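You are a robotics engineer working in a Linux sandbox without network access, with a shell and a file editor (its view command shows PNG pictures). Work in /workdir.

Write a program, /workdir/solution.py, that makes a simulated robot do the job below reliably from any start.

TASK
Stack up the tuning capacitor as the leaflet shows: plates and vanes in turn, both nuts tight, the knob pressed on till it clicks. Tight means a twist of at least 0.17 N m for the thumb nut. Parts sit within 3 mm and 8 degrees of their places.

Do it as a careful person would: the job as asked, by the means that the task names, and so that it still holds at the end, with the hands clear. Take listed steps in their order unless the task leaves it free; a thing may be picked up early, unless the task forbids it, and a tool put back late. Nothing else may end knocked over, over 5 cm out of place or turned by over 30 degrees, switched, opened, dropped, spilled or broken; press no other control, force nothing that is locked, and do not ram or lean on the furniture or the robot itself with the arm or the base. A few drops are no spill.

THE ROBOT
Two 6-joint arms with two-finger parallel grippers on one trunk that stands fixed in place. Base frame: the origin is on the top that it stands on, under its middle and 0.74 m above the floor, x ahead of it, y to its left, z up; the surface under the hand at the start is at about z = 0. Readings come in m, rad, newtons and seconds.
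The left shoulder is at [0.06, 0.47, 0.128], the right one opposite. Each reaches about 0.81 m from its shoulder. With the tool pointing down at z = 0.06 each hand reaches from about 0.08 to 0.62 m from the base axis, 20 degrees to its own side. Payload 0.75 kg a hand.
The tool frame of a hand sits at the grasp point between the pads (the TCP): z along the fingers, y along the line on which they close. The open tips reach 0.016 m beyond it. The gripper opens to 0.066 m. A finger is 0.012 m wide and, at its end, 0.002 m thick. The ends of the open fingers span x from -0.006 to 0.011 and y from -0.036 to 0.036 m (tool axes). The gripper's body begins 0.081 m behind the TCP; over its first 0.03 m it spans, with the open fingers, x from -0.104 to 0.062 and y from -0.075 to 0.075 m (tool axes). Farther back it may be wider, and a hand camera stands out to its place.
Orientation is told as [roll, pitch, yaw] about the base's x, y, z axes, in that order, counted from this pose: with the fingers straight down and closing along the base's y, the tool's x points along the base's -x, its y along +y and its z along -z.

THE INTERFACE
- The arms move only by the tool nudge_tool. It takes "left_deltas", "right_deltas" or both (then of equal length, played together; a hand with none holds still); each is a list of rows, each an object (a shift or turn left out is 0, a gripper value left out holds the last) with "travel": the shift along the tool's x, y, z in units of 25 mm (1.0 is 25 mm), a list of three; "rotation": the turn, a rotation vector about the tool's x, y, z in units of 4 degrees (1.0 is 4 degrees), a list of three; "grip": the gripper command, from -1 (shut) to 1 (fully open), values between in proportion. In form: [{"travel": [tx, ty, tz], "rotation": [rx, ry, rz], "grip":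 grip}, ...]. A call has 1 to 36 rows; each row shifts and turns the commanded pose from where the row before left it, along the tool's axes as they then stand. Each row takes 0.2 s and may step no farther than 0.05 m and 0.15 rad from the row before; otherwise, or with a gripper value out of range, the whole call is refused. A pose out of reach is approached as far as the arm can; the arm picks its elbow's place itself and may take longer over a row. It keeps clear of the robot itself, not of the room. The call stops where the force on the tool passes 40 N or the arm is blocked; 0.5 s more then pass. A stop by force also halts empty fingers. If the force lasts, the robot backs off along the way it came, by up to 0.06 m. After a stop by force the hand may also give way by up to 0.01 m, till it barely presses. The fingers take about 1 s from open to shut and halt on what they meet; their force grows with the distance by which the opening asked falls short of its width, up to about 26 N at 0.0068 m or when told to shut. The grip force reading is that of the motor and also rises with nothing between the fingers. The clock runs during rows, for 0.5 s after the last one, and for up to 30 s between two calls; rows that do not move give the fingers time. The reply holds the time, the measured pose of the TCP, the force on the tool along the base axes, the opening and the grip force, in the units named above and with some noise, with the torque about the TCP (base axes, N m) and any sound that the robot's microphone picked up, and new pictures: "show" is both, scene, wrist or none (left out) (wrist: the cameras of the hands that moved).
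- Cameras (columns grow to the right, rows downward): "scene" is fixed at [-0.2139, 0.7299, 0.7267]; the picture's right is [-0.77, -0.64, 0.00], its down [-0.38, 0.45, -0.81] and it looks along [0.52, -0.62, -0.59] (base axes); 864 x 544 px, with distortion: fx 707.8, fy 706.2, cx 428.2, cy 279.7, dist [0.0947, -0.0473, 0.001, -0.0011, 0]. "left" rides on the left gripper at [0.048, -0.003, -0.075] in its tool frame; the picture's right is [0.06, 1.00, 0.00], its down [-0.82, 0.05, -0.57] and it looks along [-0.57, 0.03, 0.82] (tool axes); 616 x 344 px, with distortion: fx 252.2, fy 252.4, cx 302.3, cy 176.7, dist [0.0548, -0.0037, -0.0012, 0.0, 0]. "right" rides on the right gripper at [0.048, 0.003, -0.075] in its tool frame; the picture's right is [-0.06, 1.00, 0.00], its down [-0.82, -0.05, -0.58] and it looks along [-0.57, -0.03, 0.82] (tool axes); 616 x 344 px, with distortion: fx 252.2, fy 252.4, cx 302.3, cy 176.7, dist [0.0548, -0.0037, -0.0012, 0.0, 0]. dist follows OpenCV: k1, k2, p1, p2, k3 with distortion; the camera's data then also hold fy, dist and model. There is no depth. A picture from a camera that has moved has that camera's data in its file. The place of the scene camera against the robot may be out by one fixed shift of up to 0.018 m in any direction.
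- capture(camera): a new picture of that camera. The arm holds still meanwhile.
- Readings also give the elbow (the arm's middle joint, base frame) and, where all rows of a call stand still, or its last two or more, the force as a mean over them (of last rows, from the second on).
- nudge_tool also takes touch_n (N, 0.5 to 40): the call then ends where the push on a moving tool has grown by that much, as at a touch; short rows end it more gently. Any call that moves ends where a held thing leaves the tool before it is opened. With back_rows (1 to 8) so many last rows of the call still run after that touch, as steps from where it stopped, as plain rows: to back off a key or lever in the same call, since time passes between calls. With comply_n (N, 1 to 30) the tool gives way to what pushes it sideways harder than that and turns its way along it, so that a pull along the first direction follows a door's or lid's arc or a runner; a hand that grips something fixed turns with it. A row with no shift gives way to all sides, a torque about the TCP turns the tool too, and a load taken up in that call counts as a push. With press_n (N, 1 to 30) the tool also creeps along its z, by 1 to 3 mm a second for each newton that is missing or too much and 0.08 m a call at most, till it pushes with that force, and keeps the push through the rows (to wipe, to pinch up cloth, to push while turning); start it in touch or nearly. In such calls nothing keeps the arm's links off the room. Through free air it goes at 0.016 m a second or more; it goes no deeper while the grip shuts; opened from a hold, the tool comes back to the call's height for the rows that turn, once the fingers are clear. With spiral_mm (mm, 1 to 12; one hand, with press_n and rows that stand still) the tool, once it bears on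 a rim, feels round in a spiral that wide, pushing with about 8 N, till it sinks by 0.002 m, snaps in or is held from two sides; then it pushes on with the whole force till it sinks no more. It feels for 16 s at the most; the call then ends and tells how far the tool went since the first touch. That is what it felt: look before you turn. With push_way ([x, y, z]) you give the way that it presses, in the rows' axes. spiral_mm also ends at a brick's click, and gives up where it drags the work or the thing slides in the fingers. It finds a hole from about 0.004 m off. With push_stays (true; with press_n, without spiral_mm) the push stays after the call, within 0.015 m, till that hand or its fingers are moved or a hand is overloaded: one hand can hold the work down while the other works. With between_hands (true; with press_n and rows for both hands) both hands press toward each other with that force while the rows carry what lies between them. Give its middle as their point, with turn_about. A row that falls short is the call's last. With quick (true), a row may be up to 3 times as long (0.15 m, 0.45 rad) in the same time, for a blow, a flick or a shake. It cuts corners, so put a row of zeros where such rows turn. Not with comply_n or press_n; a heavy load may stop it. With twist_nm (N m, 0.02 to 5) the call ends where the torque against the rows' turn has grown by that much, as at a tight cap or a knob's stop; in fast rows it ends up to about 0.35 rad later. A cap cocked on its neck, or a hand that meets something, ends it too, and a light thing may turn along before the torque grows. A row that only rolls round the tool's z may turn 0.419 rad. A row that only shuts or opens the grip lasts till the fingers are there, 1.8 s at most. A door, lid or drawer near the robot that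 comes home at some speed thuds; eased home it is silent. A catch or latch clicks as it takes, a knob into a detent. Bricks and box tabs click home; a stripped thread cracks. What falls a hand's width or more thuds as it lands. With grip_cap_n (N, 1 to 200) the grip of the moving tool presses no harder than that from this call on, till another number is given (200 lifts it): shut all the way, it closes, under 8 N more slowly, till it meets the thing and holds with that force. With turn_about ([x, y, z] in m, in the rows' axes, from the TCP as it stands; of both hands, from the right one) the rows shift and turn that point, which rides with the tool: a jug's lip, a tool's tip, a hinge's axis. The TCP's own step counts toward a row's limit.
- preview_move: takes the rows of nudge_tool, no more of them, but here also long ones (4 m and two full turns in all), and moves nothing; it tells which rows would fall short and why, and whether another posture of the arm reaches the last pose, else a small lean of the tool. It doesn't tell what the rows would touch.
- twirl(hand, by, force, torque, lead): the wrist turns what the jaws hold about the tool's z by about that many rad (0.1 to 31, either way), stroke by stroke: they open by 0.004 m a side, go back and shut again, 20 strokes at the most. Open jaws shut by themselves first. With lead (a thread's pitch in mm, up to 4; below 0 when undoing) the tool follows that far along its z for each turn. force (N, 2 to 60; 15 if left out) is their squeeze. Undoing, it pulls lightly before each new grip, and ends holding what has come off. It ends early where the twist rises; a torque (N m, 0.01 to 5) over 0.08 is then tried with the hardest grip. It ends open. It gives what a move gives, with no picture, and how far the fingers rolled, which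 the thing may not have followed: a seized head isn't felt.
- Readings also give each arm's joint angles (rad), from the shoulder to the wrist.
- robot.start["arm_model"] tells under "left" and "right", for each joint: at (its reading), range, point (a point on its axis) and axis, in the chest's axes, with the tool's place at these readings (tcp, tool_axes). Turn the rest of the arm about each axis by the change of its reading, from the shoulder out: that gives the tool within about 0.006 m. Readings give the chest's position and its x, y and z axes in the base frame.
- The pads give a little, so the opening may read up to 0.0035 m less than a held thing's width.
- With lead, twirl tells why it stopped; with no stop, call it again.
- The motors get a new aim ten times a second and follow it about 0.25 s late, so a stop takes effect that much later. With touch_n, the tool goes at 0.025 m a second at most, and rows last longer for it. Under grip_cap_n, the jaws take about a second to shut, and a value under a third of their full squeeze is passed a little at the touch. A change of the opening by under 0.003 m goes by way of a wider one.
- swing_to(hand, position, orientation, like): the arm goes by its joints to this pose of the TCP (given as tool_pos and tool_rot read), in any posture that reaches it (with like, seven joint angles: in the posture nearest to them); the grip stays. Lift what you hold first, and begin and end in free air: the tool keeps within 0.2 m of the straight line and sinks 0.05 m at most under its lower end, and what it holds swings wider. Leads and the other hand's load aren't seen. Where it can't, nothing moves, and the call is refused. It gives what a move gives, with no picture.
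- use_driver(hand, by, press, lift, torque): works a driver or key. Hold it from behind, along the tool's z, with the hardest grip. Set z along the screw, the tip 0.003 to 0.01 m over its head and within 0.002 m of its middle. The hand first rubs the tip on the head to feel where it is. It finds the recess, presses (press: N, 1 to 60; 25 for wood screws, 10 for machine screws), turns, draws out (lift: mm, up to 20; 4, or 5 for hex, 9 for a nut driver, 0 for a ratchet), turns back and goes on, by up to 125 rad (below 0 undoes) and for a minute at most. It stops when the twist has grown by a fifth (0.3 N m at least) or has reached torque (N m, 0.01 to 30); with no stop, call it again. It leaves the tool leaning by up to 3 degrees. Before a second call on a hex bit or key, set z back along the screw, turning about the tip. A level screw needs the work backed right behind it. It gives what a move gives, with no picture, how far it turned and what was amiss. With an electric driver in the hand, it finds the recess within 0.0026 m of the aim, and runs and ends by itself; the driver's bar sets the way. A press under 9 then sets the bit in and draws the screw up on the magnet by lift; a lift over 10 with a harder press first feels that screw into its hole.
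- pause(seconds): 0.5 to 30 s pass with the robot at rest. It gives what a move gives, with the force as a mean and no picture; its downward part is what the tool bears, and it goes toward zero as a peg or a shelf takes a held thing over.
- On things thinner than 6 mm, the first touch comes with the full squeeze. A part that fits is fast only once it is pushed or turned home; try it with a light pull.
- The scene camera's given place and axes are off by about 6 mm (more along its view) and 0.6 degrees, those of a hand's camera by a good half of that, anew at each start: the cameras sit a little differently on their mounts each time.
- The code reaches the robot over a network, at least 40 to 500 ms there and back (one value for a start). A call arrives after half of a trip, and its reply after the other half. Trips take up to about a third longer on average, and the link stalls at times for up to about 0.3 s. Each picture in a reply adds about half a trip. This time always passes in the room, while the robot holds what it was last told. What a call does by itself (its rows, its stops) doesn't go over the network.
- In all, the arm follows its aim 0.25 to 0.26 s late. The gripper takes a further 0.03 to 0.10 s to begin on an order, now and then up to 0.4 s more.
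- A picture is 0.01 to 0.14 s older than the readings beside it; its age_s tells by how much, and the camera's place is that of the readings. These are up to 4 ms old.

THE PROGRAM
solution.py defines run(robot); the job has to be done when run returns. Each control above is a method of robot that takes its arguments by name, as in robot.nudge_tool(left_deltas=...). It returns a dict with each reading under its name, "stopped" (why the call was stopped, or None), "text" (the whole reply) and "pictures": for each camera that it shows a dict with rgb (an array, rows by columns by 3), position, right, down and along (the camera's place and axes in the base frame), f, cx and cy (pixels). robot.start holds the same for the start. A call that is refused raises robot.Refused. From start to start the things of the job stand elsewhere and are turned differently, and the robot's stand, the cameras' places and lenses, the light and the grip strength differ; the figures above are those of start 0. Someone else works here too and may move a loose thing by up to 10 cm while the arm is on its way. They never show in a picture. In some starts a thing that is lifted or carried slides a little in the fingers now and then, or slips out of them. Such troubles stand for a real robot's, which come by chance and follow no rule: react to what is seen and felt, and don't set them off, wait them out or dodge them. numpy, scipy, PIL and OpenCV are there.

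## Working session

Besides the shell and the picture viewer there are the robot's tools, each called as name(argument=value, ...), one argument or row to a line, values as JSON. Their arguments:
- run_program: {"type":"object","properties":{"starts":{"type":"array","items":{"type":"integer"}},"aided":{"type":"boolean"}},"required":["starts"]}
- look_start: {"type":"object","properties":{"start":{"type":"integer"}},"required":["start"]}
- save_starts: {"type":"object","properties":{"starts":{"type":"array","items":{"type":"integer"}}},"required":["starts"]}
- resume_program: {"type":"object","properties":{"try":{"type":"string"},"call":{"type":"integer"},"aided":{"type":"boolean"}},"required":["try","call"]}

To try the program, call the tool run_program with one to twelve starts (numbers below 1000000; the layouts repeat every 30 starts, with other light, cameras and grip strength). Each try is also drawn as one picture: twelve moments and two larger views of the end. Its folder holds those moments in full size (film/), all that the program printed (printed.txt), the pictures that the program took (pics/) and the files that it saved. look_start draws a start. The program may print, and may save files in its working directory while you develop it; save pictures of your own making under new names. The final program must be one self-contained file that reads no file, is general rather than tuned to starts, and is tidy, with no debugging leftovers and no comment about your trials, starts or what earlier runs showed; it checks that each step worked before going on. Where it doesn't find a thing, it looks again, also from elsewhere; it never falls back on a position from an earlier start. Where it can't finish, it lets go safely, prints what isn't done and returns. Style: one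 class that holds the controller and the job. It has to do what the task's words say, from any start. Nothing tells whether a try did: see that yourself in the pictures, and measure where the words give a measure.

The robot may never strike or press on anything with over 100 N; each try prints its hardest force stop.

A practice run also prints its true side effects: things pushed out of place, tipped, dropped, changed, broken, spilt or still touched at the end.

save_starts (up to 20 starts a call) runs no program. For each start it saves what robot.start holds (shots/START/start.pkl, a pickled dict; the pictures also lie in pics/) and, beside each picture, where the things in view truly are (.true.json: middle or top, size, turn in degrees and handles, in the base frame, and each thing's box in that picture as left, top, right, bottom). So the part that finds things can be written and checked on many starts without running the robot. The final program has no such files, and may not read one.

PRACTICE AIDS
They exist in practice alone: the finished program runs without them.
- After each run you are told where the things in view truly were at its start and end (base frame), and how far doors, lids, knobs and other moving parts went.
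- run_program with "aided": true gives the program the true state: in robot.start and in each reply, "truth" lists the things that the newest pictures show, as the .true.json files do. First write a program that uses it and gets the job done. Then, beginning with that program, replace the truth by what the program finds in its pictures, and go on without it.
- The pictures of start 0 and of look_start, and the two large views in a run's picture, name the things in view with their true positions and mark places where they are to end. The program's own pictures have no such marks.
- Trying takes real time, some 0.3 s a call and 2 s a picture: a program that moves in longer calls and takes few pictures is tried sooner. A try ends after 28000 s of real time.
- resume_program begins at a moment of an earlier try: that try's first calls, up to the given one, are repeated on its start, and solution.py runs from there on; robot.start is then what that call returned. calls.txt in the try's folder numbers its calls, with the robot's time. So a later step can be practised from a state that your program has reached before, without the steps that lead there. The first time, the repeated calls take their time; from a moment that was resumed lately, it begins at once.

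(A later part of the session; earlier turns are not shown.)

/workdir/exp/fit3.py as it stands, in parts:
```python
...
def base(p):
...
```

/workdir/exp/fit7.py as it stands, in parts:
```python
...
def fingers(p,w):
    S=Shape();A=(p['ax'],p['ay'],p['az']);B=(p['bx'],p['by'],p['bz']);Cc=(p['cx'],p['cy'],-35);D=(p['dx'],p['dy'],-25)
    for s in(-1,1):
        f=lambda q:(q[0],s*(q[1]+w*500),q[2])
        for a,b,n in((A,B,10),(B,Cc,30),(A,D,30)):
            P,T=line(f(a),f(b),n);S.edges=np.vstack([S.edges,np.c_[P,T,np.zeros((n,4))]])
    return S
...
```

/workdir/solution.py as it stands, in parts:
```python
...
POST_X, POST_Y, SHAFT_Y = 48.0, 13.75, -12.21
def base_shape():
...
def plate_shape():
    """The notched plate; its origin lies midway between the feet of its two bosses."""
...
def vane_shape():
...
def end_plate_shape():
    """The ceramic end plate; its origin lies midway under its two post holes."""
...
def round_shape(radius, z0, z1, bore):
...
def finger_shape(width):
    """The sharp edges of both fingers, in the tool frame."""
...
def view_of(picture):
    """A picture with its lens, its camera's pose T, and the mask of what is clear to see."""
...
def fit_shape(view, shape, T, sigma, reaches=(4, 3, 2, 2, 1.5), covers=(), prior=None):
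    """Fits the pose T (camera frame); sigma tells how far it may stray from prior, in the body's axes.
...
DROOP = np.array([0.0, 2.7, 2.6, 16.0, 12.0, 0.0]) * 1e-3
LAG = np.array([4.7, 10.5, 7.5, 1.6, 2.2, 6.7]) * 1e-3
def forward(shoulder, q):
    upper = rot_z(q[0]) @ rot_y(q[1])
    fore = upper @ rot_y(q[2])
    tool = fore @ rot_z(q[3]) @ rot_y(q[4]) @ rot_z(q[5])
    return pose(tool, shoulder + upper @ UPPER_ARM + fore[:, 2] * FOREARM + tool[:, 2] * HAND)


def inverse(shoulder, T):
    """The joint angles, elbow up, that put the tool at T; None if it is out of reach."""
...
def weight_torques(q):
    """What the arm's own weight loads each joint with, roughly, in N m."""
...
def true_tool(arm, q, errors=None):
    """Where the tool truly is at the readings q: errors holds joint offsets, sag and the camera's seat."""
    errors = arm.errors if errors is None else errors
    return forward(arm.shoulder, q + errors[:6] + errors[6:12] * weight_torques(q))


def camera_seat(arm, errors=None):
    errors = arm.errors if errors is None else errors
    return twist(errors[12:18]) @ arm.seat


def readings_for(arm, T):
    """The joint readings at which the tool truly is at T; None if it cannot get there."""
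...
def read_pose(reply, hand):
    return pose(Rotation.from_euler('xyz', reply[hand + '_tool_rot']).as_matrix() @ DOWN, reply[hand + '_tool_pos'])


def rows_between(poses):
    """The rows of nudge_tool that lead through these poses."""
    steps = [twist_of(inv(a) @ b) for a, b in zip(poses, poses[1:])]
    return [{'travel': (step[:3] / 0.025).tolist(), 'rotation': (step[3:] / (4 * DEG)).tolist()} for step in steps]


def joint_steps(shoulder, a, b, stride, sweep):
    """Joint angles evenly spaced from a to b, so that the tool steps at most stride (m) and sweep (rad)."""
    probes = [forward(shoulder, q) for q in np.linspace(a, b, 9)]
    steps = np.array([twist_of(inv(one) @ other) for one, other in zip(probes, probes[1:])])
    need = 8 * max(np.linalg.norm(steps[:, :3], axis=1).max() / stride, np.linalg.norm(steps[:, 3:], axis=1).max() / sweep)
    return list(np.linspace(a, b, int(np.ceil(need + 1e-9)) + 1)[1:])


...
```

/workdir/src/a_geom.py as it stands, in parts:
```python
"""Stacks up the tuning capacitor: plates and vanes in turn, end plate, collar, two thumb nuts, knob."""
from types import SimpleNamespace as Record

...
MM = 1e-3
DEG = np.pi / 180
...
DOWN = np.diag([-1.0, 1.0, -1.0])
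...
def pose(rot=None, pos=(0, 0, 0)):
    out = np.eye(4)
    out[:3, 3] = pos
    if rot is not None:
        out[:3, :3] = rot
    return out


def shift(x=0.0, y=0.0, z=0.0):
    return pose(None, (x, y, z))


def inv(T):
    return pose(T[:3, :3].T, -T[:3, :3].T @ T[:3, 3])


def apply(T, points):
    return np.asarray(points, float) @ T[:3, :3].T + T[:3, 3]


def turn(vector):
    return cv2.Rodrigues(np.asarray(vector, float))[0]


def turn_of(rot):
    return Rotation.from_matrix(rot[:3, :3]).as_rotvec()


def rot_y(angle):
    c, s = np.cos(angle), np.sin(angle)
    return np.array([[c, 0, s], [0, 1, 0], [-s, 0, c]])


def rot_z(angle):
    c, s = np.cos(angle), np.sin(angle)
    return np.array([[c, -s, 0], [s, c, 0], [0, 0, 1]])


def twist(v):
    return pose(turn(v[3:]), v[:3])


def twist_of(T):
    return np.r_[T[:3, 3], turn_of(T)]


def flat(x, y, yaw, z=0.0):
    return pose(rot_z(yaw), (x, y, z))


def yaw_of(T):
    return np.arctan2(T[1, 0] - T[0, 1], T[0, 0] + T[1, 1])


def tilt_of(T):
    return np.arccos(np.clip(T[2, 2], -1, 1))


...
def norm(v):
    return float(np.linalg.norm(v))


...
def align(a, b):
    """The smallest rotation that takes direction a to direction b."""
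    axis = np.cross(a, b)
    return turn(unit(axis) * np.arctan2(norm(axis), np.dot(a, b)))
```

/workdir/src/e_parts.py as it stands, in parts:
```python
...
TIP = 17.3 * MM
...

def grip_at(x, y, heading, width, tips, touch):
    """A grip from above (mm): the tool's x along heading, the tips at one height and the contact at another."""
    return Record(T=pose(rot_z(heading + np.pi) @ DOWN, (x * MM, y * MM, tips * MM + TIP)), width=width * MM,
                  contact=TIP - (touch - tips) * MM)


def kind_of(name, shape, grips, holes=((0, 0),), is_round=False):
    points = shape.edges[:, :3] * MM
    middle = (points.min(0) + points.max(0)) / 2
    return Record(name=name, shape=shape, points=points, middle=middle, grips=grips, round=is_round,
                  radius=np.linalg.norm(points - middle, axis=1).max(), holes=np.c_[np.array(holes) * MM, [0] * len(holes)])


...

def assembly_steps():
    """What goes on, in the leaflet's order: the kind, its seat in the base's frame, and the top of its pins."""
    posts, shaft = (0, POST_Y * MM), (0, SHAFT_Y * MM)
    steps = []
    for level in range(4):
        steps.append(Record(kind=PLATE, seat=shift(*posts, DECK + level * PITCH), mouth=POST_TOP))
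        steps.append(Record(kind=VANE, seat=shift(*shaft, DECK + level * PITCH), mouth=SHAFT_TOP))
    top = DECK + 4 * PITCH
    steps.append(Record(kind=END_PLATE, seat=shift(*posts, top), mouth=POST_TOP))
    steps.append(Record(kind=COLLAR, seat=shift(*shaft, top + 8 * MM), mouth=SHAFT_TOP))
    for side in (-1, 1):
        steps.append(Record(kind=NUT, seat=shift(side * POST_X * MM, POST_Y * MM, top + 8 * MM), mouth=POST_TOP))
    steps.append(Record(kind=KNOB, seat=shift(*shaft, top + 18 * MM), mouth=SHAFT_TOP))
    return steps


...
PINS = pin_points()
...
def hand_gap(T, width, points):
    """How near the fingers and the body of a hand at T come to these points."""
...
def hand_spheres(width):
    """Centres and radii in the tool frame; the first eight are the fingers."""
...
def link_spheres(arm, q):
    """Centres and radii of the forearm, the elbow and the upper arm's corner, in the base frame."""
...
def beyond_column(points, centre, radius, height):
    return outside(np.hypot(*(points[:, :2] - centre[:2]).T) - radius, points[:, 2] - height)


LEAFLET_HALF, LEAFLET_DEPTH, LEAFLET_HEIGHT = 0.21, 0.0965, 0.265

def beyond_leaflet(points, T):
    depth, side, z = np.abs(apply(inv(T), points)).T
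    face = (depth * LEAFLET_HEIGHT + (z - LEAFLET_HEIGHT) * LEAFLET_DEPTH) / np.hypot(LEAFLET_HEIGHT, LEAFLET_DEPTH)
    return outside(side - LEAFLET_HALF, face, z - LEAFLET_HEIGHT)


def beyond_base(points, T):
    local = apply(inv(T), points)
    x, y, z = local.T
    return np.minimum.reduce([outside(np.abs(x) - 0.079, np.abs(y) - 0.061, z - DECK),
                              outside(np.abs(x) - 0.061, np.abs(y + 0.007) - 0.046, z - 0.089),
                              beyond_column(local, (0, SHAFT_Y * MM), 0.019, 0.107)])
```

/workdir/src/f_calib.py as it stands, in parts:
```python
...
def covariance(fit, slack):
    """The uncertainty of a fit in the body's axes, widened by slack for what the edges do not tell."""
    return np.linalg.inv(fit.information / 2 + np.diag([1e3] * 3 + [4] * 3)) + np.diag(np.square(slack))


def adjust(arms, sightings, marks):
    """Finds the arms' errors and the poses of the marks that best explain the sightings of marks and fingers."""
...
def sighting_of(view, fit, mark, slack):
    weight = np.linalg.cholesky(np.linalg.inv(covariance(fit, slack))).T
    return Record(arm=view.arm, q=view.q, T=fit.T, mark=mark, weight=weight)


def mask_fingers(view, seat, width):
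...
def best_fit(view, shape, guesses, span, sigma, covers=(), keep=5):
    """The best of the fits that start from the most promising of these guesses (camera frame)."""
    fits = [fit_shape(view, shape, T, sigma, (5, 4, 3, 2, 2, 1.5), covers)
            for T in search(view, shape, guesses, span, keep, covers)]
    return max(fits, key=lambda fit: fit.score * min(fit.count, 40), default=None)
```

View /workdir/tmp/m1.png

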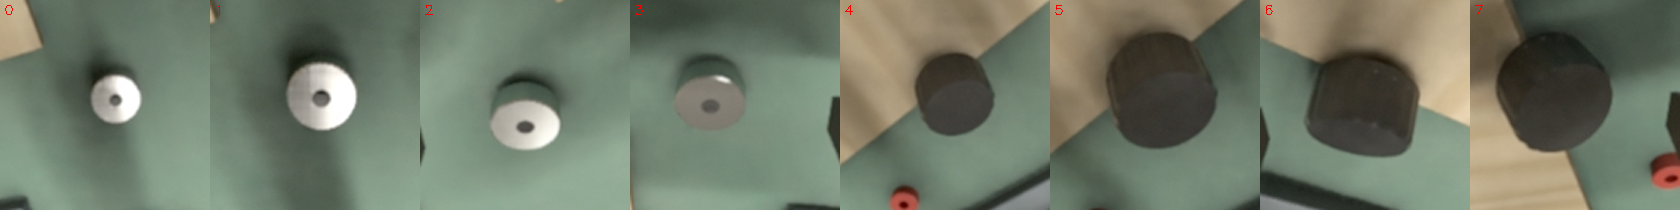

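```bash
cd /workdir && cat > src/m_motion.py <<'E'


# ---------------------------------------------------------------- the controller and the job

OPEN = 0.066


class CapacitorJob:
    def __init__(self, robot):
        self.robot = robot
        self.reply = robot.start
        self.arms = [self.new_arm('left', (-1, 1, 1, -1, 1, -1)), self.new_arm('right', (1, 1, 1, 1, 1, 1))]
        self.note(robot.start)
        self.sightings, self.marks = [], []
        self.base = None
        self.leaflet = None
        self.back_wall, self.side_wall = 0.68, -0.6
        self.parts = []
        self.stack = []

    def new_arm(self, hand, signs):
        start = self.robot.start
        shoulder = np.add(start['chest position'], start['arm_model'][hand]['point'][1])
        seat = inv(read_pose(start, hand)) @ view_of(start['pictures'][hand]).T
        q = inverse(shoulder, read_pose(start, hand))
        return Record(hand=hand, shoulder=shoulder, signs=np.array(signs), side=np.sign(shoulder[1]), seat=seat,
                      errors=np.zeros(18), q=q, aim=q, width=0.0, load=None)

    # ------------------------------------------------------------ moving

    def note(self, reply):
        self.reply = reply
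        for arm in self.arms:
            angles = np.delete(reply[arm.hand + '_joint angles'], 2) * arm.signs
            finer = inverse(arm.shoulder, read_pose(reply, arm.hand))
            arm.q = finer if finer is not None and np.abs(finer - angles).max() < 0.02 else angles
            arm.width = reply[arm.hand + '_grip_width']
        if reply['stopped']: self.say('STOPPED', reply['stopped'])  #dbg
        return reply

    def swing(self, arm, q):
        """Swings to the joint angles q, which also makes the commanded pose known again."""
        aim = q - DROOP * weight_torques(q)
        T = forward(arm.shoulder, aim)
        self.note(self.robot.swing_to(hand=arm.hand, position=T[:3, 3].tolist(),
                                      orientation=Rotation.from_matrix(T[:3, :3] @ DOWN).as_euler('xyz').tolist(),
                                      like=np.insert(aim * arm.signs, 2, 0).tolist()))
        arm.aim = arm.q if self.reply['stopped'] else aim
        return not self.reply['stopped']

    def send(self, arm, aims, stride=0.04, still=1, grip=None, **options):
        """Leads the motors' aim through these joint angles; tells whether the arm went unhindered."""
        path = [arm.aim]
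        for aim in aims:
            path += joint_steps(arm.shoulder, path[-1], aim, stride, min(0.135, 5 * stride))
        path += path[-1:] * still
        rows = rows_between([forward(arm.shoulder, q) for q in path])
        if grip is not None:
            rows[0]['grip'] = float(np.clip(2 * grip / OPEN - 1, -1, 1))
        for first in range(0, len(rows), 36):
            chosen = options if first + 36 >= len(rows) else {k: v for k, v in options.items() if k != 'show'}
            self.note(self.robot.nudge_tool(**{arm.hand + '_deltas': rows[first:first + 36]}, **chosen))
            if self.reply['stopped']:
                arm.aim = arm.q
                return False
        arm.aim = path[-1]
        return True

    def move(self, arm, readings, **options):
        """Goes through these joint readings, aiming beyond each for the joints' sag and friction."""
        aims, before = [], arm.q
        for q in readings:
            aims.append(q - DROOP * weight_torques(q) + LAG * np.clip((q - before) / 0.002, -1, 1))
            before = q
        return self.send(arm, aims, **options)

    def slide(self, arm, start, end, step=0.01, **options):
        """Moves the tool along the straight line between two poses, as far as that is in reach."""
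        count = int(np.ceil(norm(end[:3, 3] - start[:3, 3]) / step + 1e-9))
        readings = [readings_for(arm, between(start, end, share)) for share in np.arange(1, count + 1) / count]
        return self.move(arm, [q for q in readings if q is not None], **options)

    def settle(self, arm, q, points, tolerance):
        """Comes down onto the readings q again and again till the tool's points lie within tolerance in x and y."""
        wanted = apply(true_tool(arm, q), points)
        aim = q - DROOP * weight_torques(q) + LAG
        for attempt in range(12):
            back = aim - LAG - (0.012, 0.025, 0.02, 0.025, 0.025, 0.025)
            if not self.send(arm, [back, back, aim], stride=0.012):
                return False
            miss = apply(true_tool(arm, arm.q), points) - wanted
            if np.linalg.norm(miss[:, :2], axis=1).max() < tolerance * (1 + 0.08 * attempt) and abs(miss[0, 2]) < 0.004:
                break
            aim = aim + (q - arm.q) / (attempt + 1.3)
        self.say('settle', attempt + 1, miss.ravel() * 1e3)  #dbg
        return True

    def set_grip(self, arm, width):
        return self.send(arm, [], still=2, grip=width)

    # ------------------------------------------------------------ keeping clear

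    def beyond_room(self, points, with_base=True):
        """How far each point is from the walls, the leaflet, the mast and the capacitor."""
        gaps = [self.back_wall - points[:, 0], points[:, 1] - self.side_wall,
                beyond_column(points, (0, 0), 0.03, 2.0), beyond_column(points, (0, 0), 0.056, 0.075)]
        if self.leaflet is not None:
            gaps.append(beyond_leaflet(points, self.leaflet))
        if with_base and self.base is not None:
            gaps.append(beyond_base(points, self.base))
        return np.min(gaps, 0)

    def clearance(self, arm, q, width=OPEN, load=None, with_base=True):
        """The least gap between the arm, with what it carries, and what it must not touch."""
        T = true_tool(arm, q)
        hand = hand_spheres(width)
        if load is not None:
            carried = apply(load.T, load.kind.points[::12])
            hand = np.vstack([hand, np.c_[carried, np.full(len(carried), 0.003)]])
        centres, radii = apply(T, hand[:, :3]), hand[:, 3]
        links = link_spheres(arm, q)
        own = np.minimum.reduce([beyond_column(centres, arm.shoulder, 0.105, 0.02),
                                 beyond_column(centres, arm.shoulder, 0.06, 0.15),
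                                 beyond_rod(centres, arm.shoulder, links[-1, :3], 0.02)])
        return min((np.minimum(self.beyond_room(centres, with_base), own) - radii).min(),
                   (self.beyond_room(links[:, :3]) - links[:, 3]).min(),
                   (centres[8:16, 2] - radii[8:16]).min() - 0.02)

    def route(self, arm, goal):
        """Joint readings to pass through on the way to goal; of several ways, the first that is clear enough."""
        def raised(q):
            T = true_tool(arm, q)
            above = readings_for(arm, shift(z=max(0.0, 0.165 - T[2, 3])) @ T)
            return q if above is None else above

        def drawn_in(q, roll):
            return np.array([q[0], -0.1, 1.7, 0, 1.54, roll])

        def margin(q):
            height = true_tool(arm, q)[2, 3] - (0.05 if arm.load is None else 0.07)
            return min(self.clearance(arm, q, max(arm.width, 0.03), arm.load), height)

        a, b = arm.q, goal
        inner = [drawn_in(a, a[5]), drawn_in(b, b[5])]
        ways = [[], [raised(a), raised(b)], [raised(a), inner[0], raised(b)], [raised(a), inner[1], raised(b)],
                inner, [raised(a), *inner, raised(b)], [raised(a), inner[0], drawn_in(b, a[5]), inner[1], raised(b)]]
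        enough = min(0.025, margin(a), margin(b)) - 0.003
        margins = []
        for way in ways:
            stops = [a, *way, b]
            margins.append(min((margin(q) for one, other in zip(stops, stops[1:])
                                for q in joint_steps(arm.shoulder, one, other, 0.025, 0.2)), default=enough))
            if margins[-1] >= enough:
                break
        if max(margins) < enough: self.say('TIGHT ROUTE', enough, margins)  #dbg
        return [*ways[int(np.argmax(margins))], b]

    def travel(self, arm, goal, **options):
        return self.move(arm, self.route(arm, goal), **options)

    def park(self, arm):
        home = np.array([-0.2 * arm.side, -0.3, 1.7, 0, 1.74, 0])
        if np.abs(arm.q - home).max() > 0.05:
            self.travel(arm, home)
            self.swing(arm, home)
E
cat >> src/a_geom.py <<'E'


def between(a, b, share):
    return a @ twist(share * twist_of(inv(a) @ b))


def turned_about(T, point, rot):
    """The pose T, turned by rot (in its own axes) about a point of its own."""
    return T @ pose(rot, point - rot @ point)
E
python3 - <<'E'
s=open('/workdir/src/e_parts.py').read()
s=s.replace('''LEAFLET_HALF,''','''def beyond_rod(points, a, b, radius):
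    share = np.clip((points - a) @ (b - a) / ((b - a) @ (b - a)), 0, 1)
    return np.linalg.norm(points - a - share[:, None] * (b - a), axis=1) - radius


LEAFLET_HALF,''',1)
open('/workdir/src/e_parts.py','w').write(s)
E
cat > src/n_see.py <<'E'

    # ------------------------------------------------------------ seeing

    def look(self, arm, q=None, **options):
        """Travels to q, if given, and takes a picture with the hand's camera."""
        if q is None or not self.travel(arm, q, show='wrist', still=2, **options):
            self.send(arm, [], show='wrist')
        return self.wrist_view(arm, self.reply)

    def wrist_view(self, arm, reply):
        view = view_of(reply['pictures'][arm.hand])
        view.arm, view.q, view.width = arm, arm.q, arm.width
        view.T = true_tool(arm, arm.q) @ camera_seat(arm)
        mask_fingers(view, camera_seat(arm), max(arm.width, 0.002))
        return view

    def viewpoints(self, arm, target, distance, angle, margin):
        """Readings from which the camera sees target at this distance, this angle off the tool's axis."""
        outward = rot_z(np.arctan2(*(target - arm.shoulder)[1::-1]))
        sight = np.array([-np.sin(angle), 0, np.cos(angle)])
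        found = []
        for lean, sideways in itertools.product((0, -0.35, 0.3, 0.6, 0.85), (0, -0.3, 0.3)):
            for heading in np.arange(-5, 6) * 0.55:
                rot = outward @ turn((sideways, -lean, 0)) @ rot_z(heading) @ DOWN
                way = rot @ sight
                T = pose(rot, target - distance * way - rot @ arm.seat[:3, 3])
                q = readings_for(arm, T) if way[2] < -0.55 and T[2, 3] > 0.045 + margin else None
                if q is not None and self.clearance(arm, q) > margin:
                    found.append(Record(q=q, way=way, lean=np.hypot(lean, sideways)))
        return found

    def sight_fingers(self, arm, view):
        """Measures how the camera sits on the hand from the outline of the fingers."""
        bare = Record(**{**vars(view), 'clear': np.pad(np.ones_like(view.clear)[4:-4, 4:-4], 4), 'responses': None})
        guesses = [inv(camera_seat(arm)) @ shift(z=z) for z in (-0.004, 0, 0.004)]
        fit = best_fit(bare, finger_shape(view.width), guesses, 20, [0.004] * 3 + [0.005] * 3)
        if fit is not None and fit.score > 0.55:
            self.sightings.append(sighting_of(view, fit, None, [0.0001] * 3 + [0.001] * 3))
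        self.say('fingers', arm.hand, fit and fit.score)  #dbg

    def sight_base(self, view, doubt):
        """Fits the base in a wrist view, where it is expected within doubt (m); None if it is not there."""
        T = inv(view.T) @ self.base
        steps = (-1, 0, 1) if doubt > 0.006 else (0,)
        guesses = [turned_about(T @ shift(z=0.5 * doubt * z), BASE.middle, turn(np.array(tip) * min(2 * doubt, 0.06)))
                   for z in steps for tip in itertools.product(steps, repeat=3)]
        span = min(doubt * view.f[0] / norm(T[:3, 3]) * 1.5 + 3, 60)
        fit = best_fit(view, BASE.shape, guesses, span, [0.01] * 3 + [0.1] * 3, self.stack_covers(view))
        self.say('base', view.arm.hand, fit and (fit.score, fit.count, twist_of(inv(T) @ fit.T) * 1e3))  #dbg
        return fit if fit is not None and fit.score > 0.5 and fit.count > 60 else None

    def stack_covers(self, view):
        return [(step.kind.shape, inv(view.T) @ self.base @ step.seat) for step in self.stack]

    def calibrate(self, arm, count, doubt):
        """Looks at the base from count sides, and learns from that where the base, the tool and the camera are."""
        taken, good = [], 0
        while good < count and len(taken) < count + 4:
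            target = apply(self.base, (0, 0, 0.03))
            options = (self.viewpoints(arm, target, 0.22, 20 * DEG, 0.015 + doubt)
                       or self.viewpoints(arm, target, 0.3, 30 * DEG, 0.015 + doubt))
            if not options:
                break
            scale = np.array([3, 2, 2, 2, 2, 0.8])
            if taken:
                choice = max(options, key=lambda o: min(norm((o.q - q) * scale) for q in taken) - o.lean + o.way[2] * -2)
            else:
                choice = min(options, key=lambda o: o.lean + o.way[2] + 0.2 * abs(o.q[5]))
            taken.append(choice.q)
            view = self.look(arm, choice.q, grip=OPEN)
            if sum(s.arm is arm and s.mark is None for s in self.sightings) < 3:
                self.sight_fingers(arm, view)
            fit = self.sight_base(view, doubt)
            if fit is not None:
                self.sightings.append(sighting_of(view, fit, len(self.marks) - 1, [0.0003] * 3 + [0.002] * 3))
                self.marks = adjust(self.arms, self.sightings, self.marks)
                self.base = self.marks[-1]
                good += 1
                doubt = max(0.005, doubt / 2.2)
        self.say('calibrated', arm.hand, arm.errors[:6] / DEG, arm.errors[12:15] * 1e3, twist_of(self.base))  #dbg
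        return good >= min(count, 3)

    def locate(self, view, kind, T, doubt, thorough):
        """Fits a loose part that is expected within doubt (m) of T; thorough, it tries all leans and turns."""
        middle = apply(T, kind.middle)
        if not thorough:
            rotations = [T[:3, :3] @ turn(tip) for tip in 0.1 * np.vstack([np.zeros(3), np.eye(3), -np.eye(3)])]
            heights = middle[2] + np.array([-0.003, 0.003])
        else:
            leans = (0.2, 0.45, 0.8, 1.57) if kind.round else (0.2, 0.42)
            tips = [np.eye(3)] + [turn(rot_z(a)[:, 0] * lean) for lean in leans for a in np.arange(8) * np.pi / 4]
            yaws = (0,) if kind.round else yaw_of(T) + np.array([-0.2, -0.1, 0, 0.1, 0.2])
            rotations = [tip @ rot_z(yaw) for tip in tips for yaw in yaws]
            heights = (0.006, 0.015, 0.024)
        back = inv(view.T)
        guesses = [back @ pose(rot, (*middle[:2], z) - rot @ kind.middle) for rot in rotations for z in heights]
        span = min(doubt * view.f[0] / norm(apply(back, middle)) + 3, 50)
        covers = [] if self.base is None else [(BASE.shape, back @ self.base)]
        fit = best_fit(view, kind.shape, guesses, span, [0.01] * 3 + [0.2] * 3, covers, 8)
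        self.say('locate', kind.name, fit and (fit.score, fit.count, apply(view.T @ fit.T, kind.middle), tilt_of(view.T @ fit.T) / DEG))  #dbg
        if fit is None or fit.score < kind.least_score or fit.count < 25:
            return None
        return placed_fit(view, kind, fit)

    def inspect_load(self, view, doubt):
        """Measures how the carried part sits in the hand; tells whether it is there."""
        arm, load = view.arm, view.arm.load
        seat = camera_seat(arm)
        contact = apply(inv(load.T), (0.003, 0, TIP - 0.004))
        tips = np.vstack([np.zeros(3), np.eye(3), -np.eye(3), 2 * np.eye(3)[:2], -2 * np.eye(3)[:2]]) * 20 * doubt
        guesses = [inv(seat) @ shift(z=z) @ turned_about(load.T, contact, turn(tip)) for tip in tips for z in (-doubt / 2, doubt / 2)]
        fit = best_fit(view, load.kind.shape, guesses, 3 + doubt * 3500, [0.003] * 3 + [0.1] * 3)
        self.say('load', fit and (fit.score, fit.count, twist_of(inv(load.T) @ seat @ fit.T) * 1e3))  #dbg
        if fit is None or fit.score < load.kind.least_score - 0.1 or fit.count < 15:
            return False
        load.T = seat @ fit.T
        return True
E
cat >> src/f_calib.py <<'E'


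def placed_fit(view, kind, fit):
    """A fit in the base frame, with its uncertainty in the base's axes; small things are unsure in depth."""
    T = view.T @ fit.T
    both = np.kron(np.eye(2), T[:3, :3])
    depth = np.r_[T[:3, 3] - view.T[:3, 3], 0, 0, 0] * 0.00015 / kind.radius
    spread = both @ covariance(fit, [0.0004] * 3 + [0.004] * 3) @ both.T + np.outer(depth, depth)
    return Record(T=T, spread=spread, score=fit.score)


def fuse(kind, a, b):
    """The pose that agrees best with two fits of the same part; the later one, b, if they disagree."""
    rot = align(a.T[:3, 2], b.T[:3, 2]) if kind.round else b.T[:3, :3] @ a.T[:3, :3].T
    step = np.r_[b.T[:3, 3] - a.T[:3, 3], turn_of(rot)]
    weighed = np.linalg.solve(a.spread + b.spread, step)
    if step @ weighed > 60:
        return b
    step = a.spread @ weighed
    return Record(T=pose(turn(step[3:]) @ a.T[:3, :3], a.T[:3, 3] + step[:3]), score=max(a.score, b.score),
                  spread=a.spread @ np.linalg.solve(a.spread + b.spread, b.spread))
E
python3 - <<'E'
s=open('/workdir/src/a_geom.py').read()
s=s.replace('from types','import itertools\nfrom types',1);open('/workdir/src/a_geom.py','w').write(s)
s=open('/workdir/src/e_parts.py').read()
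s=s.replace("round=is_round,\n","round=is_round, least_score=0.45,\n");open('/workdir/src/e_parts.py','w').write(s)
E
cat > src/o_hand.py <<'E'

    # ------------------------------------------------------------ picking up

    def mounting(self, arm, step, held, width):
        """The best turn of a part that sits at held in the hand for going on at step; None if there is none."""
        kind, best = step.kind, None
        for angle in np.arange(12) * np.pi / 6 if kind.round else (0,):
            seated = self.base @ step.seat @ pose(rot_z(angle)) @ inv(held)
            lean = np.arccos(np.clip(-seated[2, 2], -1, 1))
            tips = apply(inv(self.base @ step.seat) @ seated, fingertips(width))
            off_axis = norm(held[:2, 3] + held[:2, 2] * kind.middle[2])
            if lean > kind.most_lean or tips[:, 2].min() < -0.005 or (kind in (NUT, KNOB) and off_axis > 0.004):
                return None
            poses = [shift(z=z) @ seated for z in np.linspace(0, step.mouth + 0.012 - step.seat[2, 3], 4)]
            readings = [readings_for(arm, T) for T in poses]
            if any(q is None for q in readings):
                continue
            pins = apply(self.base, PINS)
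            gap = min(hand_gap(T, width + extra, pins) for T in poses for extra in (0, 0.008))
            room = min(self.clearance(arm, q, width + 0.01, with_base=False) for q in readings[::3])
            if gap > 0.001 and room > 0.005:
                q = readings[-1]
                cost = 300 * max(0, 0.005 - gap) + 0.1 * abs(q[5]) + 3 * max(0, 0.75 - q[2]) + 3 * max(0, abs(q[5]) - 2.7)
                if best is None or cost < best.cost:
                    best = Record(cost=cost, angle=angle)
        return best

    def grasp_options(self, part):
        """All grips of a part, each with the leans that the hand may take, cheapest first."""
        kind, options = part.kind, []
        for index, grip in enumerate(kind.grips):
            upright = part.T @ grip.T
            contact = np.array([0.003 * (not kind.round), 0, grip.contact])
            slope = -np.arcsin(np.clip(upright[2, 1], -1, 1))
            for level, pitch in itertools.product((0, 0.5, 1) if abs(slope) > 0.06 else (0,), PITCHES):
                T = turned_about(upright, contact, turn((-level * slope, 0, 0)) @ rot_y(pitch))
                lean = np.arccos(np.clip(-T[2, 2], -1, 1))
                opening = min(OPEN, grip.width + (0.014 if kind.round else 0.012))
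                sunk = max(0.0, lowest_point(part) - apply(T, fingertips(opening))[:, 2].min())
                cost = (3 * abs(pitch) + 2 * abs(level * slope) + 1.5 * lean + 250 * sunk + grip.cost
                        + 2 * part.tried.count(index))
                if lean < 1.1:
                    options.append(Record(T=T, index=index, width=grip.width, opening=opening, cost=cost))
        return sorted(options, key=lambda option: option.cost)

    def plan_grasp(self, part, step, arms):
        """The best grasp of a part; with a step, one that lets the part go on there directly is preferred."""
        others = [apply(p.T, p.kind.points[::3]) for p in self.parts
                  if p is not part and norm(p.T[:3, 3] - part.T[:3, 3]) < 0.2]
        others = np.vstack([apply(self.base, PINS), apply(self.base, BASE.points), *others])
        best = None
        for option in self.grasp_options(part):
            if best is not None and option.cost > best.total:
                break
            for arm in arms:
                ends = [readings_for(arm, option.T @ shift(z=z)) for z in (0.004, -0.035)]
                if any(q is None for q in ends):
                    continue
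                room = min(self.clearance(arm, q, option.opening, with_base=False) for q in ends)
                gap = min(hand_gap(option.T @ shift(z=z), option.opening, others) for z in (0, -0.02))
                if room < 0.002:
                    continue
                q = ends[1]
                total = (option.cost + 60 * max(0, 0.02 - room) + 400 * max(0, 0.004 - gap) + 0.1 * abs(q[5])
                         + 3 * max(0, 0.75 - q[2]) + self.landing_cost(part, option))
                if step is not None and (best is None or total < best.total):
                    mounting = self.mounting(arm, step, inv(option.T) @ part.T, option.width)
                    total += 4 if mounting is None else mounting.cost
                if best is None or total < best.total:
                    best = Record(**vars(option), arm=arm, total=total)
        if best: self.say('grasp', best.arm.hand, best.index, round(best.cost, 2), round(best.total, 2), np.arccos(-best.T[2, 2]) / DEG)  #dbg
        return best

    def landing_cost(self, part, option):
        return 0.0

    def approach(self, plan):
        """The pose, backed off along the fingers, from which the hand goes in."""
        for back in (0.075, 0.055):
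            q = readings_for(plan.arm, plan.T @ shift(z=-back))
            if q is not None and self.clearance(plan.arm, q, plan.opening) > 0.005:
                return plan.T @ shift(z=-back)
        return plan.T @ shift(z=-0.035)

    def grasp(self, part, plan):
        """Goes in from the approach, shuts the fingers and lifts; tells whether the part came along."""
        arm, kind = plan.arm, part.kind
        above = plan.T @ shift(z=-0.022)
        self.slide(arm, true_tool(arm, arm.q), above, grip=plan.opening, still=0)
        self.settle(arm, readings_for(arm, above), np.array([(0, 0, TIP)]), kind.aim_within)
        self.descend(arm, above, plan.T @ shift(z=kind.press))
        T = true_tool(arm, arm.q)
        self.say('at grasp', twist_of(inv(plan.T) @ T) * 1e3, self.reply[arm.hand + '_force'])  #dbg
        self.set_grip(arm, 0)
        part.tried.append(plan.index)
        self.say('shut', arm.width, plan.width)  #dbg
        held = abs(arm.width - plan.width + 0.0015) < 0.0045
        if held:
            arm.load = Record(kind=kind, part=part, T=shift(z=0) @ inv(pose(plan.T[:3, :3], plan.T[:3, 3])) @ part.T, width=arm.width)
        else:
            self.set_grip(arm, plan.opening)
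        self.slide(arm, T, self.approach(plan), show='wrist' if held else 'none', still=2)
        return held and self.still_holds(arm) and self.inspect_load(self.wrist_view(arm, self.reply), 0.004)

    def descend(self, arm, start, end, step=0.005, **options):
        """Goes on from a settled pose along a line, keeping the aim's offset so that no joint stirs needlessly."""
        count = int(np.ceil(norm(end[:3, 3] - start[:3, 3]) / step + 1e-9))
        first = readings_for(arm, start)
        readings = [readings_for(arm, between(start, end, share)) for share in np.arange(1, count + 1) / count]
        aims = [arm.aim + q - first - 2 * LAG * np.clip((first - q) / 0.006, 0, 1) for q in readings if q is not None]
        return self.send(arm, aims, **options)

    def still_holds(self, arm):
        return arm.load is not None and abs(arm.width - arm.load.width) < 0.004
E
python3 - <<'E'
s=open('/workdir/src/e_parts.py').read()
a=s.index('def grip_at');b=s.index('def assembly_steps')
s=s[:a]+'''def grip_at(x, y, heading, width, tips, touch, cost=0.0):
    """A grip from above (mm): the tool's x along heading, the tips at one height and the contact at another."""
    return Record(T=pose(rot_z(heading + np.pi) @ DOWN, (x * MM, y * MM, tips * MM + TIP)), width=width * MM,
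                  contact=TIP - (touch - tips) * MM, cost=cost)


def kind_of(name, shape, grips, holes=((0, 0),), **traits):
    """A kind of part: how it looks, how it is gripped, where its holes are and how it wants handling."""
    points = shape.edges[:, :3] * MM
    middle = (points.min(0) + points.max(0)) / 2
    usual = dict(round=False, least_score=0.45, most_lean=13 * DEG, aim_within=0.002, press=0.0)
    return Record(name=name, shape=shape, points=points, middle=middle, grips=grips,
                  radius=np.linalg.norm(points - middle, axis=1).max(),
                  holes=np.array([(x, y, 0) for x, y in holes]) * MM, **{**usual, **traits})


def round_kind(name, radius, z0, z1, bore, tips, **traits):
    grips = [grip_at(0, 0, a, 2 * radius, tips, (max(z0, tips) + z1) / 2) for a in np.arange(16) * np.pi / 8]
    return kind_of(name, round_shape(radius, z0, z1, bore), grips, round=True, aim_within=0.001, **traits)


def strip_grips(y, width, touch, places):
    """Grips across a plate; those from which the camera sees both holes cost least."""
    return [grip_at(side * x, y, heading, width, 0, touch, 0.3 * rank + 0.8 * (side * np.cos(heading) < 0))
            for rank, x in enumerate(places) for side in (-1, 1) for heading in (0, np.pi)]


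POSTS = ((-POST_X, 0), (POST_X, 0))
PITCHES = np.array([0, -8, 8, -18, 18, -30, 30, -45, 45]) * DEG
BASE = kind_of('base', base_shape(), [])
PLATE = kind_of('plate', plate_shape(), strip_grips(-0.45, 44.3, 3.7, (36, 27, 45)), POSTS, press=0.003)
END_PLATE = kind_of('end plate', end_plate_shape(), strip_grips(-13, 54, 4, (26, 36, 14, 45)), POSTS)
VANE = kind_of('vane', vane_shape(), [grip_at(14 * np.cos(a), 14 * np.sin(a), a + side * np.pi / 2, 51.9, 3.5, 9.3, abs(a) / 2)
                                      for a in np.arange(-60, 61, 15) * DEG for side in (-1, 1)])
COLLAR = round_kind('collar', 9, 0, 10, 3.3, 1.5)
NUT = round_kind('thumb nut', 12.5, 4, 13, 3.16, 3, most_lean=5 * DEG)
KNOB = round_kind('knob', 18.7, 0, 20, 0, 6, most_lean=6 * DEG)


def lowest_point(part):
    return apply(part.T, part.kind.points)[:, 2].min() - (0.004 if part.kind is NUT else 0.0032 if part.kind is PLATE else 0)


def fingertips(width):
    return np.array([(x, side * width / 2, TIP) for x in (-0.0025, 0.008) for side in (-1, 1)])


'''+s[b:]
open('/workdir/src/e_parts.py','w').write(s)
s=open('/workdir/src/o_hand.py').read()
s=s.replace("kind in (NUT, KNOB)","(kind is NUT or kind is KNOB)")
open('/workdir/src/o_hand.py','w').write(s)
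E
cat > exp/dbg.py <<'E'


import pickle, time
class Spy:
    def __init__(s,r): s.r=r;s.start=r.start;s.Refused=r.Refused;s.log=[dict(r.start,tag='start')];s.tag='';s.extra={};s.txt=open('trace.txt','w');s.t0=time.time();s.np=0
    def __getattr__(s,n):
        def f(**k):
            r=getattr(s.r,n)(**k);e=dict(r,tag=s.tag,call=n,args={a:b for a,b in k.items() if 'deltas' not in a},**s.extra)
            if e.get('pictures'): e['pictures']={c:{k:v for k,v in p.items() if k!='rgb'} for c,p in e['pictures'].items()};s.np+=1
            if getattr(s,'job',None): e['state']=dict(errors={a.hand:a.errors for a in s.job.arms},base=s.job.base,load={a.hand:a.load and (a.load.kind.name,a.load.T) for a in s.job.arms})
            s.log.append(e)
            if r.get('sound'): s.say('SOUND',r['sound'])
            return r
        return f
    def say(s,*a):
        def fm(x):
            if isinstance(x,(tuple,list)): return '('+' '.join(map(fm,x))+')'
            if isinstance(x,np.ndarray): return '['+' '.join((f'{v:.1f}' if np.abs(x).max()>.99 else f'{v:.4f}') for v in x.ravel())+']'
            if isinstance(x,float): return f'{x:.4f}' if abs(x)<.1 else f'{x:.2f}'
            return str(x)
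        s.txt.write(f'{len(s.log)-1} '+' '.join(map(fm,a))+'\n');s.txt.flush()
    def save(s):
        s.say('real time',time.time()-s.t0,'cpu',time.process_time(),'pictures',s.np)
        s.log[0]['pictures']={c:{} for c in s.log[0].get('pictures',{})}
        pickle.dump(s.log,open('log.pkl','wb'))
np.set_printoptions(linewidth=200,suppress=True,precision=4)
CapacitorJob.say=lambda self,*a: self.robot.say(*a)
KINDS={'notched plate':PLATE,'brass vane':VANE,'ceramic end plate':END_PLATE,'red collar':COLLAR,'thumb nut':NUT,'fluted black knob':KNOB}
def true_parts(T):
    out=[]
    for t in T:
        if t['name'] in KINDS:
            k=KINDS[t['name']];R=rot_z(t['yaw']*DEG);m=k.middle*[1,1,0]+[0,0,t['size'][2]/2]
            out.append(Record(kind=k,T=pose(R,t['centre']-R@m),tried=[],tilt=t['tilt']))
    return out
def aided_setup(robot):
    spy=Spy(robot);j=CapacitorJob(spy);spy.job=j
    for a in j.arms: j.swing(a,a.q);j.park(a)
    T=spy.capture(camera='scene')['truth']
    b=[t for t in T if t['name']=='capacitor base'][0];j.base=flat(*b['centre'][:2],b['yaw']*DEG);j.marks=[j.base]
    j.leaflet=flat(.58,.03,0);j.parts=true_parts(T)
    return spy,j
E
cat > exp/e6.py <<'E'
def run(robot):
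    spy,j=aided_setup(robot);L,R=j.arms;steps=assembly_steps()
    try:
        j.calibrate(L,6,.025);a=L;step=steps[0]
        part=min((p for p in j.parts if p.kind is PLATE),key=lambda p:p.tilt+5*(norm(p.T[:3,3]-a.shoulder)<.26))
        o=min(j.viewpoints(a,apply(part.T,part.kind.middle),.18,18*DEG,.02),key=lambda o:o.lean+o.way[2]+.1*abs(o.q[5]))
        f=j.locate(j.look(a,o.q),PLATE,part.T,.01,True);part.T=f.T
        plan=j.plan_grasp(part,step,[a]);v=j.look(a,readings_for(a,j.approach(plan)))
        f=fuse(PLATE,f,j.locate(v,PLATE,part.T,.004,False));part.T=f.T;plan=j.plan_grasp(part,step,[a])
        j.say(j.grasp(part,plan),j.mounting(a,step,a.load.T,a.width))
        mouth=lambda z:j.base@step.seat@shift(z=step.mouth+z-step.seat[2,3])@inv(a.load.T)
        j.travel(a,readings_for(a,mouth(.035)));j.slide(a,mouth(.035),mouth(.008))
        for off in ((0,0),(1,0),(0,1),(-1,0),(0,-1),(2,0),(0,2),(-2,0),(0,-2),(0,3),(0,0)):
            v=j.look(a);j.inspect_load(v,.001)
            T=inv(v.T)@j.base;fb=fit_shape(v,BASE.shape,T,[.002,.002,.0005,.002,.002,.02],(3,2,2,1.5),[(PLATE.shape,inv(camera_seat(a))@a.load.T)])
            j.say('hover base',fb.score,fb.count,twist_of(inv(T)@fb.T)*1e3)
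            G=j.base@shift(off[0]*MM,off[1]*MM)@inv(j.base)@mouth(0);q=readings_for(a,G);r=np.hypot(*(G[:2,3]-a.shoulder[:2]))
            j.settle(a,q-[0,.006/r,0,0,0,0],apply(a.load.T,PLATE.holes),.0005)
            rel=lambda:(apply(inv(j.base@step.seat@shift(z=step.mouth-step.seat[2,3]))@true_tool(a,a.q)@a.load.T,PLATE.holes)-PLATE.holes).ravel()*1e3
            j.say('OFF',off,rel());a0=a.aim
            j.send(a,[a0+[0,.016/r,0,0,0,0]],stride=.003,still=2,show='wrist');j.say('down',rel(),j.reply['left_mean force'])
            j.inspect_load(j.wrist_view(a,j.reply),.002);j.say('after',rel())
            if off==(0,0) and len(spy.log)>80: break
            j.send(a,[a0-[0,.03,0,0,0,0]],stride=.004)
        j.slide(a,mouth(-.008),j.base@step.seat@shift(z=-.002)@inv(a.load.T),step=.005);j.say('seated',rel(),j.reply['left_force'])
        j.set_grip(a,a.width+.008);T=true_tool(a,a.q);a.load=None;j.slide(a,T,shift(z=.11)@T);j.look(a)
        for b in j.arms:
          for q5 in(1.8,2.0,2.14):
            q=np.array([0,.3,1.,0,q5,2.9]);j.park(b);rows=rows_between([forward(b.shoulder,x) for x in [b.aim]+joint_steps(b.shoulder,b.aim,q,.1,.3)])
            j.say(q5,spy.preview_move(**{b.hand+'_deltas':rows})['text'][:400])
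          break
    finally: spy.save()
E
cat > b.sh <<'E'
#!/bin/bash
cd /workdir; cat src/*.py exp/dbg.py exp/$1.py > solution.py; python3 -m py_compile solution.py
E
chmod +x b.sh; ./b.sh e6
```

```text
(no output)
```

run_program(
  starts=[20],
  aided=true,
)

```text
start 20: the program ran to its end; ended at 300 s after 118 calls; force stops 0; side effects: none; picture: runs/011_start20/film.png
truly, at the start (base frame, m): capacitor base middle [0.213, 0.059, 0.051], turned 30.0 degrees; notched plate middle [0.256, 0.406, 0.022], turned -161.0 degrees; notched plate middle [0.249, 0.32, 0.022], turned 0.0 degrees; notched plate middle [0.286, 0.252, 0.02], turned -10.0 degrees; notched plate middle [0.375, 0.477, 0.012], turned 86.0 degrees; ceramic end plate middle [0.401, 0.279, 0.013], turned 87.0 degrees; brass vane middle [0.321, -0.117, 0.015], turned -18.0 degrees; brass vane middle [0.396, -0.248, 0.015], turned -88.0 degrees; brass vane middle [0.41, 0.074, 0.006], turned -65.0 degrees; brass vane middle [0.296, -0.27, 0.015], turned -169.0 degrees; red collar middle [0.092, -0.234, 0.005], turned -176.0 degrees; thumb nut middle [0.583, -0.204, 0.007], turned 116.0 degrees; thumb nut middle [0.192, -0.079, 0.011], turned -10.0 degrees; fluted black knob middle [0.13, -0.287, 0.01], turned 15.0 degrees; plate board middle [0.32, 0.32, 0.008], turned -90.0 degrees; vane board middle [0.303, -0.202, 0.005], turned -88.0 degrees
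truly, at the end (base frame, m): capacitor base middle [0.213, 0.059, 0.051], turned 30.0 degrees; notched plate middle [0.256, 0.406, 0.022], turned -162.0 degrees; notched plate middle [0.206, 0.071, 0.029], turned 30.0 degrees; notched plate middle [0.286, 0.253, 0.02], turned -10.0 degrees; notched plate middle [0.375, 0.477, 0.012], turned 86.0 degrees; ceramic end plate middle [0.401, 0.28, 0.013], turned 87.0 degrees; brass vane middle [0.321, -0.117, 0.015], turned -18.0 degrees; brass vane middle [0.396, -0.248, 0.015], turned -88.0 degrees; brass vane middle [0.41, 0.074, 0.006], turned -65.0 degrees; brass vane middle [0.296, -0.27, 0.015], turned -169.0 degrees; red collar middle [0.092, -0.234, 0.005], turned -176.0 degrees; thumb nut middle [0.583, -0.204, 0.007], turned 116.0 degrees; thumb nut middle [0.192, -0.079, 0.011], turned -10.0 degrees; fluted black knob middle [0.13, -0.287, 0.01], turned 15.0 degrees; blue test lead middle [0.319, -0.41, 0.003]; plate board middle [0.32, 0.32, 0.008], turned -90.0 degrees
```

```bash
cd /workdir && cat $(ls -d runs/*/ | tail -1)trace.txt
```

```text
8 fingers left 0.77
8 base left (0.81 511 [-10.7 -5.7 6.3 -18.1 49.6 -33.3])
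9 fingers left 0.95
9 base left (0.83 561 [-0.6 4.6 -3.0 2.4 -37.5 13.8])
11 fingers left 0.97
11 base left (0.78 579 [-2.5 -2.2 2.1 3.9 -2.1 -1.1])
12 base left (0.86 560 [-0.4 0.9 0.7 -4.0 13.5 -4.3])
13 base left (0.91 505 [-0.2 0.1 -0.2 2.4 2.0 -0.3])
15 base left (0.89 537 [0.0 -0.1 0.2 1.5 4.6 -0.2])
15 calibrated left [-0.0 0.9 0.4 1.6 0.5 -1.6] [3.8 -1.1 -0.7] [0.2129 0.0615 0.0001 0.0012 0.0076 0.5214]
16 locate plate (0.93 263 [0.2473 0.3225 0.0185] 1.34)
16 grasp left 1 0.0300 0.29 1.34
17 locate plate (0.90 254 [0.2476 0.3225 0.0181] 1.27)
17 grasp left 1 0.0200 0.27 0.59
20 settle 2 [1.3 -0.1 0.0]
21 at grasp [-1.7 -0.7 -0.9 -0.9 2.0 11.6] (-5.10 3.20 18.30)
22 shut 0.0439 0.0443
23 load (0.76 242 [-2.7 0.5 0.1 4.5 14.2 12.1])
23 True namespace(cost=np.float64(0.17809215585070612), angle=0)
26 load (0.78 242 [0.4 0.1 -0.6 11.9 -4.2 -0.3])
26 hover base 0.93 255 [0.6586 0.2921 -0.0058 0.4750 0.6168 -0.5806]
32 settle 6 [-0.2132 0.0529 0.4287 -0.2154 0.0540 0.3032]
32 OFF (0 0) [-0.3 -0.3 6.5 -0.3 -0.3 6.0]
33 down [1.4 1.0 -10.3 1.4 0.9 -9.7] (-0.37 -0.17 1.18)
33 load (0.78 241 [-0.2 -0.3 0.4 -20.3 5.6 -1.4])
33 after [1.2 0.8 -9.6 1.2 0.5 -9.7]
35 load (0.78 241 [0.0 0.1 -0.1 0.2 -1.6 -0.0])
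35 hover base 0.94 251 [0.7561 0.2774 0.2061 0.1705 0.3027 -0.4987]
39 settle 4 [0.2810 0.3281 0.2999 0.2254 0.4172 -0.0149]
39 OFF (1 0) [1.2 -0.3 6.3 1.2 -0.3 5.7]
40 down [1.7 0.7 -8.1 1.7 0.6 -8.0] (-0.66 -1.31 1.59)
40 load (0.77 242 [0.2 -0.1 0.6 -6.1 -19.5 -3.2])
40 after [1.9 0.7 -8.4 1.9 0.3 -6.4]
42 load (0.76 241 [0.0 0.0 -0.1 3.5 0.8 -0.8])
42 hover base 0.94 234 [0.7492 0.0382 0.1755 -0.0262 0.4999 0.5558]
45 settle 3 [-0.1708 0.1590 -0.1020 -0.2837 0.3538 -0.1590]
45 OFF (0 1) [-0.2 0.7 5.9 -0.2 0.9 5.6]
46 down [1.4 0.9 -10.3 1.4 0.9 -9.5] (-0.53 -0.15 0.68)
46 load (0.77 241 [0.3 -0.1 1.5 -11.8 -44.7 -3.7])
46 after [1.7 0.9 -11.0 1.6 0.5 -5.8]
48 load (0.77 241 [-0.0 -0.0 -0.1 7.1 0.6 -0.3])
48 hover base 0.94 253 [0.5267 0.1663 0.1654 0.5604 0.5667 -0.9204]
51 settle 3 [-0.0407 -0.4119 0.0736 0.0335 -0.5483 -0.2279]
51 OFF (-1 0) [-1.4 -0.8 6.1 -1.4 -1.0 5.5]
52 down [1.2 0.9 -9.9 1.2 0.8 -9.1] (0.0400 -0.0900 1.17)
52 load (0.77 241 [0.1 0.2 -0.2 16.2 -0.5 2.9])
52 after [1.2 1.0 -10.1 1.2 1.1 -9.3]
54 load (0.77 241 [-0.0 -0.0 0.0 -2.4 1.1 -0.8])
54 hover base 0.93 262 [0.6155 0.0071 -0.0011 -0.1482 0.9758 -0.0164]
56 settle 2 [-0.1920 0.4030 -0.9357 -0.1390 0.3175 -0.4776]
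56 OFF (0 -1) [-0.1 -1.0 5.1 -0.1 -1.2 5.3]
57 down [1.5 1.2 -11.9 1.5 1.0 -10.9] (-0.12 0.74 1.10)
57 load (0.76 241 [-0.2 -0.3 0.3 -12.8 3.4 -2.4])
57 after [1.4 1.1 -11.4 1.4 0.6 -10.8]
59 load (0.76 241 [0.2 0.3 -0.3 10.5 -1.8 2.4])
59 hover base 0.94 253 [0.6157 -0.0577 0.3045 -0.4128 0.6483 -0.1824]
64 settle 5 [-0.3903 0.3337 0.7440 -0.3166 0.2060 0.7881]
64 OFF (2 0) [1.7 -0.0 6.8 1.7 -0.2 6.5]
65 down [2.1 1.1 -11.1 2.1 0.8 -10.6] (-0.35 0.52 0.58)
65 load (0.74 241 [-0.1 -0.2 0.1 -9.6 3.4 -1.8])
65 after [2.0 1.0 -10.8 2.0 0.6 -10.7]
67 load (0.77 241 [0.1 0.1 -0.2 4.3 -2.7 0.9])
67 hover base 0.92 265 [0.5 0.2 0.2 0.6 0.6 -1.4]
69 settle 2 [-0.3043 -0.3783 0.3850 -0.5300 0.0085 0.1952]
69 OFF (0 2) [-0.6 1.3 6.4 -0.6 1.8 5.9]
70 down [1.5 1.0 -8.2 1.5 1.4 -8.1] (-0.29 -2.57 2.83)
70 load (0.77 241 [0.1 -0.2 3.1 -9.5 -78.8 -3.7])
70 after [1.8 0.9 -8.8 1.5 0.9 -1.2]
72 load (0.80 241 [0.1 0.1 -0.2 9.2 -6.2 1.8])
72 hover base 0.93 258 [0.6395 0.0423 0.1890 0.0409 0.5868 -0.9449]
79 settle 7 [0.7 -0.1 2.3 0.7 -0.1 2.1]
79 OFF (-2 0) [-1.6 -0.9 8.4 -1.6 -0.9 7.9]
80 down [-1.3 0.6 -0.5 -1.3 0.3 -0.7] (-2.40 7.19 13.52)
80 load (0.80 240 [-0.2 -0.2 0.7 -17.8 5.0 -2.9])
80 after [-1.5 0.6 0.5 -1.5 -0.0 -0.2]
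82 load (0.80 238 [0.0 -0.0 0.0 -2.8 -1.3 0.5])
82 hover base 0.89 223 [0.7 0.1 0.1 -0.7 0.4 -1.7]
91 settle 9 [0.1040 -0.7708 0.0778 0.1014 -0.7736 -0.2589]
91 OFF (0 -2) [-0.4 -3.2 6.1 -0.4 -3.2 5.5]
92 down [0.5 -2.4 -0.1 0.5 -2.5 -0.4] (-1.40 2.49 13.24)
92 load (0.80 240 [-0.0 -0.0 0.5 19.4 3.7 -2.9])
92 after [0.5 -2.3 0.6 0.5 -2.7 -0.1]
94 load (0.80 240 [0.0 0.0 -0.1 3.1 -1.4 -0.0])
94 hover base 0.90 220 [0.5679 0.2785 0.1187 0.4486 0.4923 -0.3955]
96 settle 2 [0.2459 -0.1719 0.7759 0.2515 -0.1887 0.4535]
96 OFF (0 3) [-0.0 2.2 6.8 -0.0 2.2 6.2]
97 down [1.4 3.2 -0.8 1.4 3.0 -0.8] (-1.80 4.06 13.89)
97 load (0.79 238 [0.0 -0.2 0.9 -49.8 7.4 1.5])
97 after [1.4 3.0 0.5 1.4 2.9 -0.2]
99 load (0.78 238 [0.1 0.1 -0.1 5.1 -1.7 0.8])
99 hover base 0.91 211 [0.8588 0.2410 0.0396 -0.2587 0.4866 -0.2511]
108 settle 9 [-0.6100 0.2137 0.2458 -0.5396 0.0977 0.7488]
108 OFF (0 0) [-0.6 -0.0 6.3 -0.6 -0.2 6.5]
109 down [1.4 1.3 -11.3 1.4 1.0 -10.3] (-0.28 0.15 0.62)
109 load (0.77 237 [-0.1 -0.2 0.3 -6.1 0.2 -1.5])
109 after [1.3 1.2 -11.0 1.3 0.7 -10.1]
110 seated [0.3 0.5 -62.7 0.3 -0.1 -62.3] (-0.80 5.80 15.90)
116 1.80 every row is in reach
117 2.00 every row is in reach
118 2.14 every row is in reach
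118 real time 416.16 cpu 15.49 pictures 33
```

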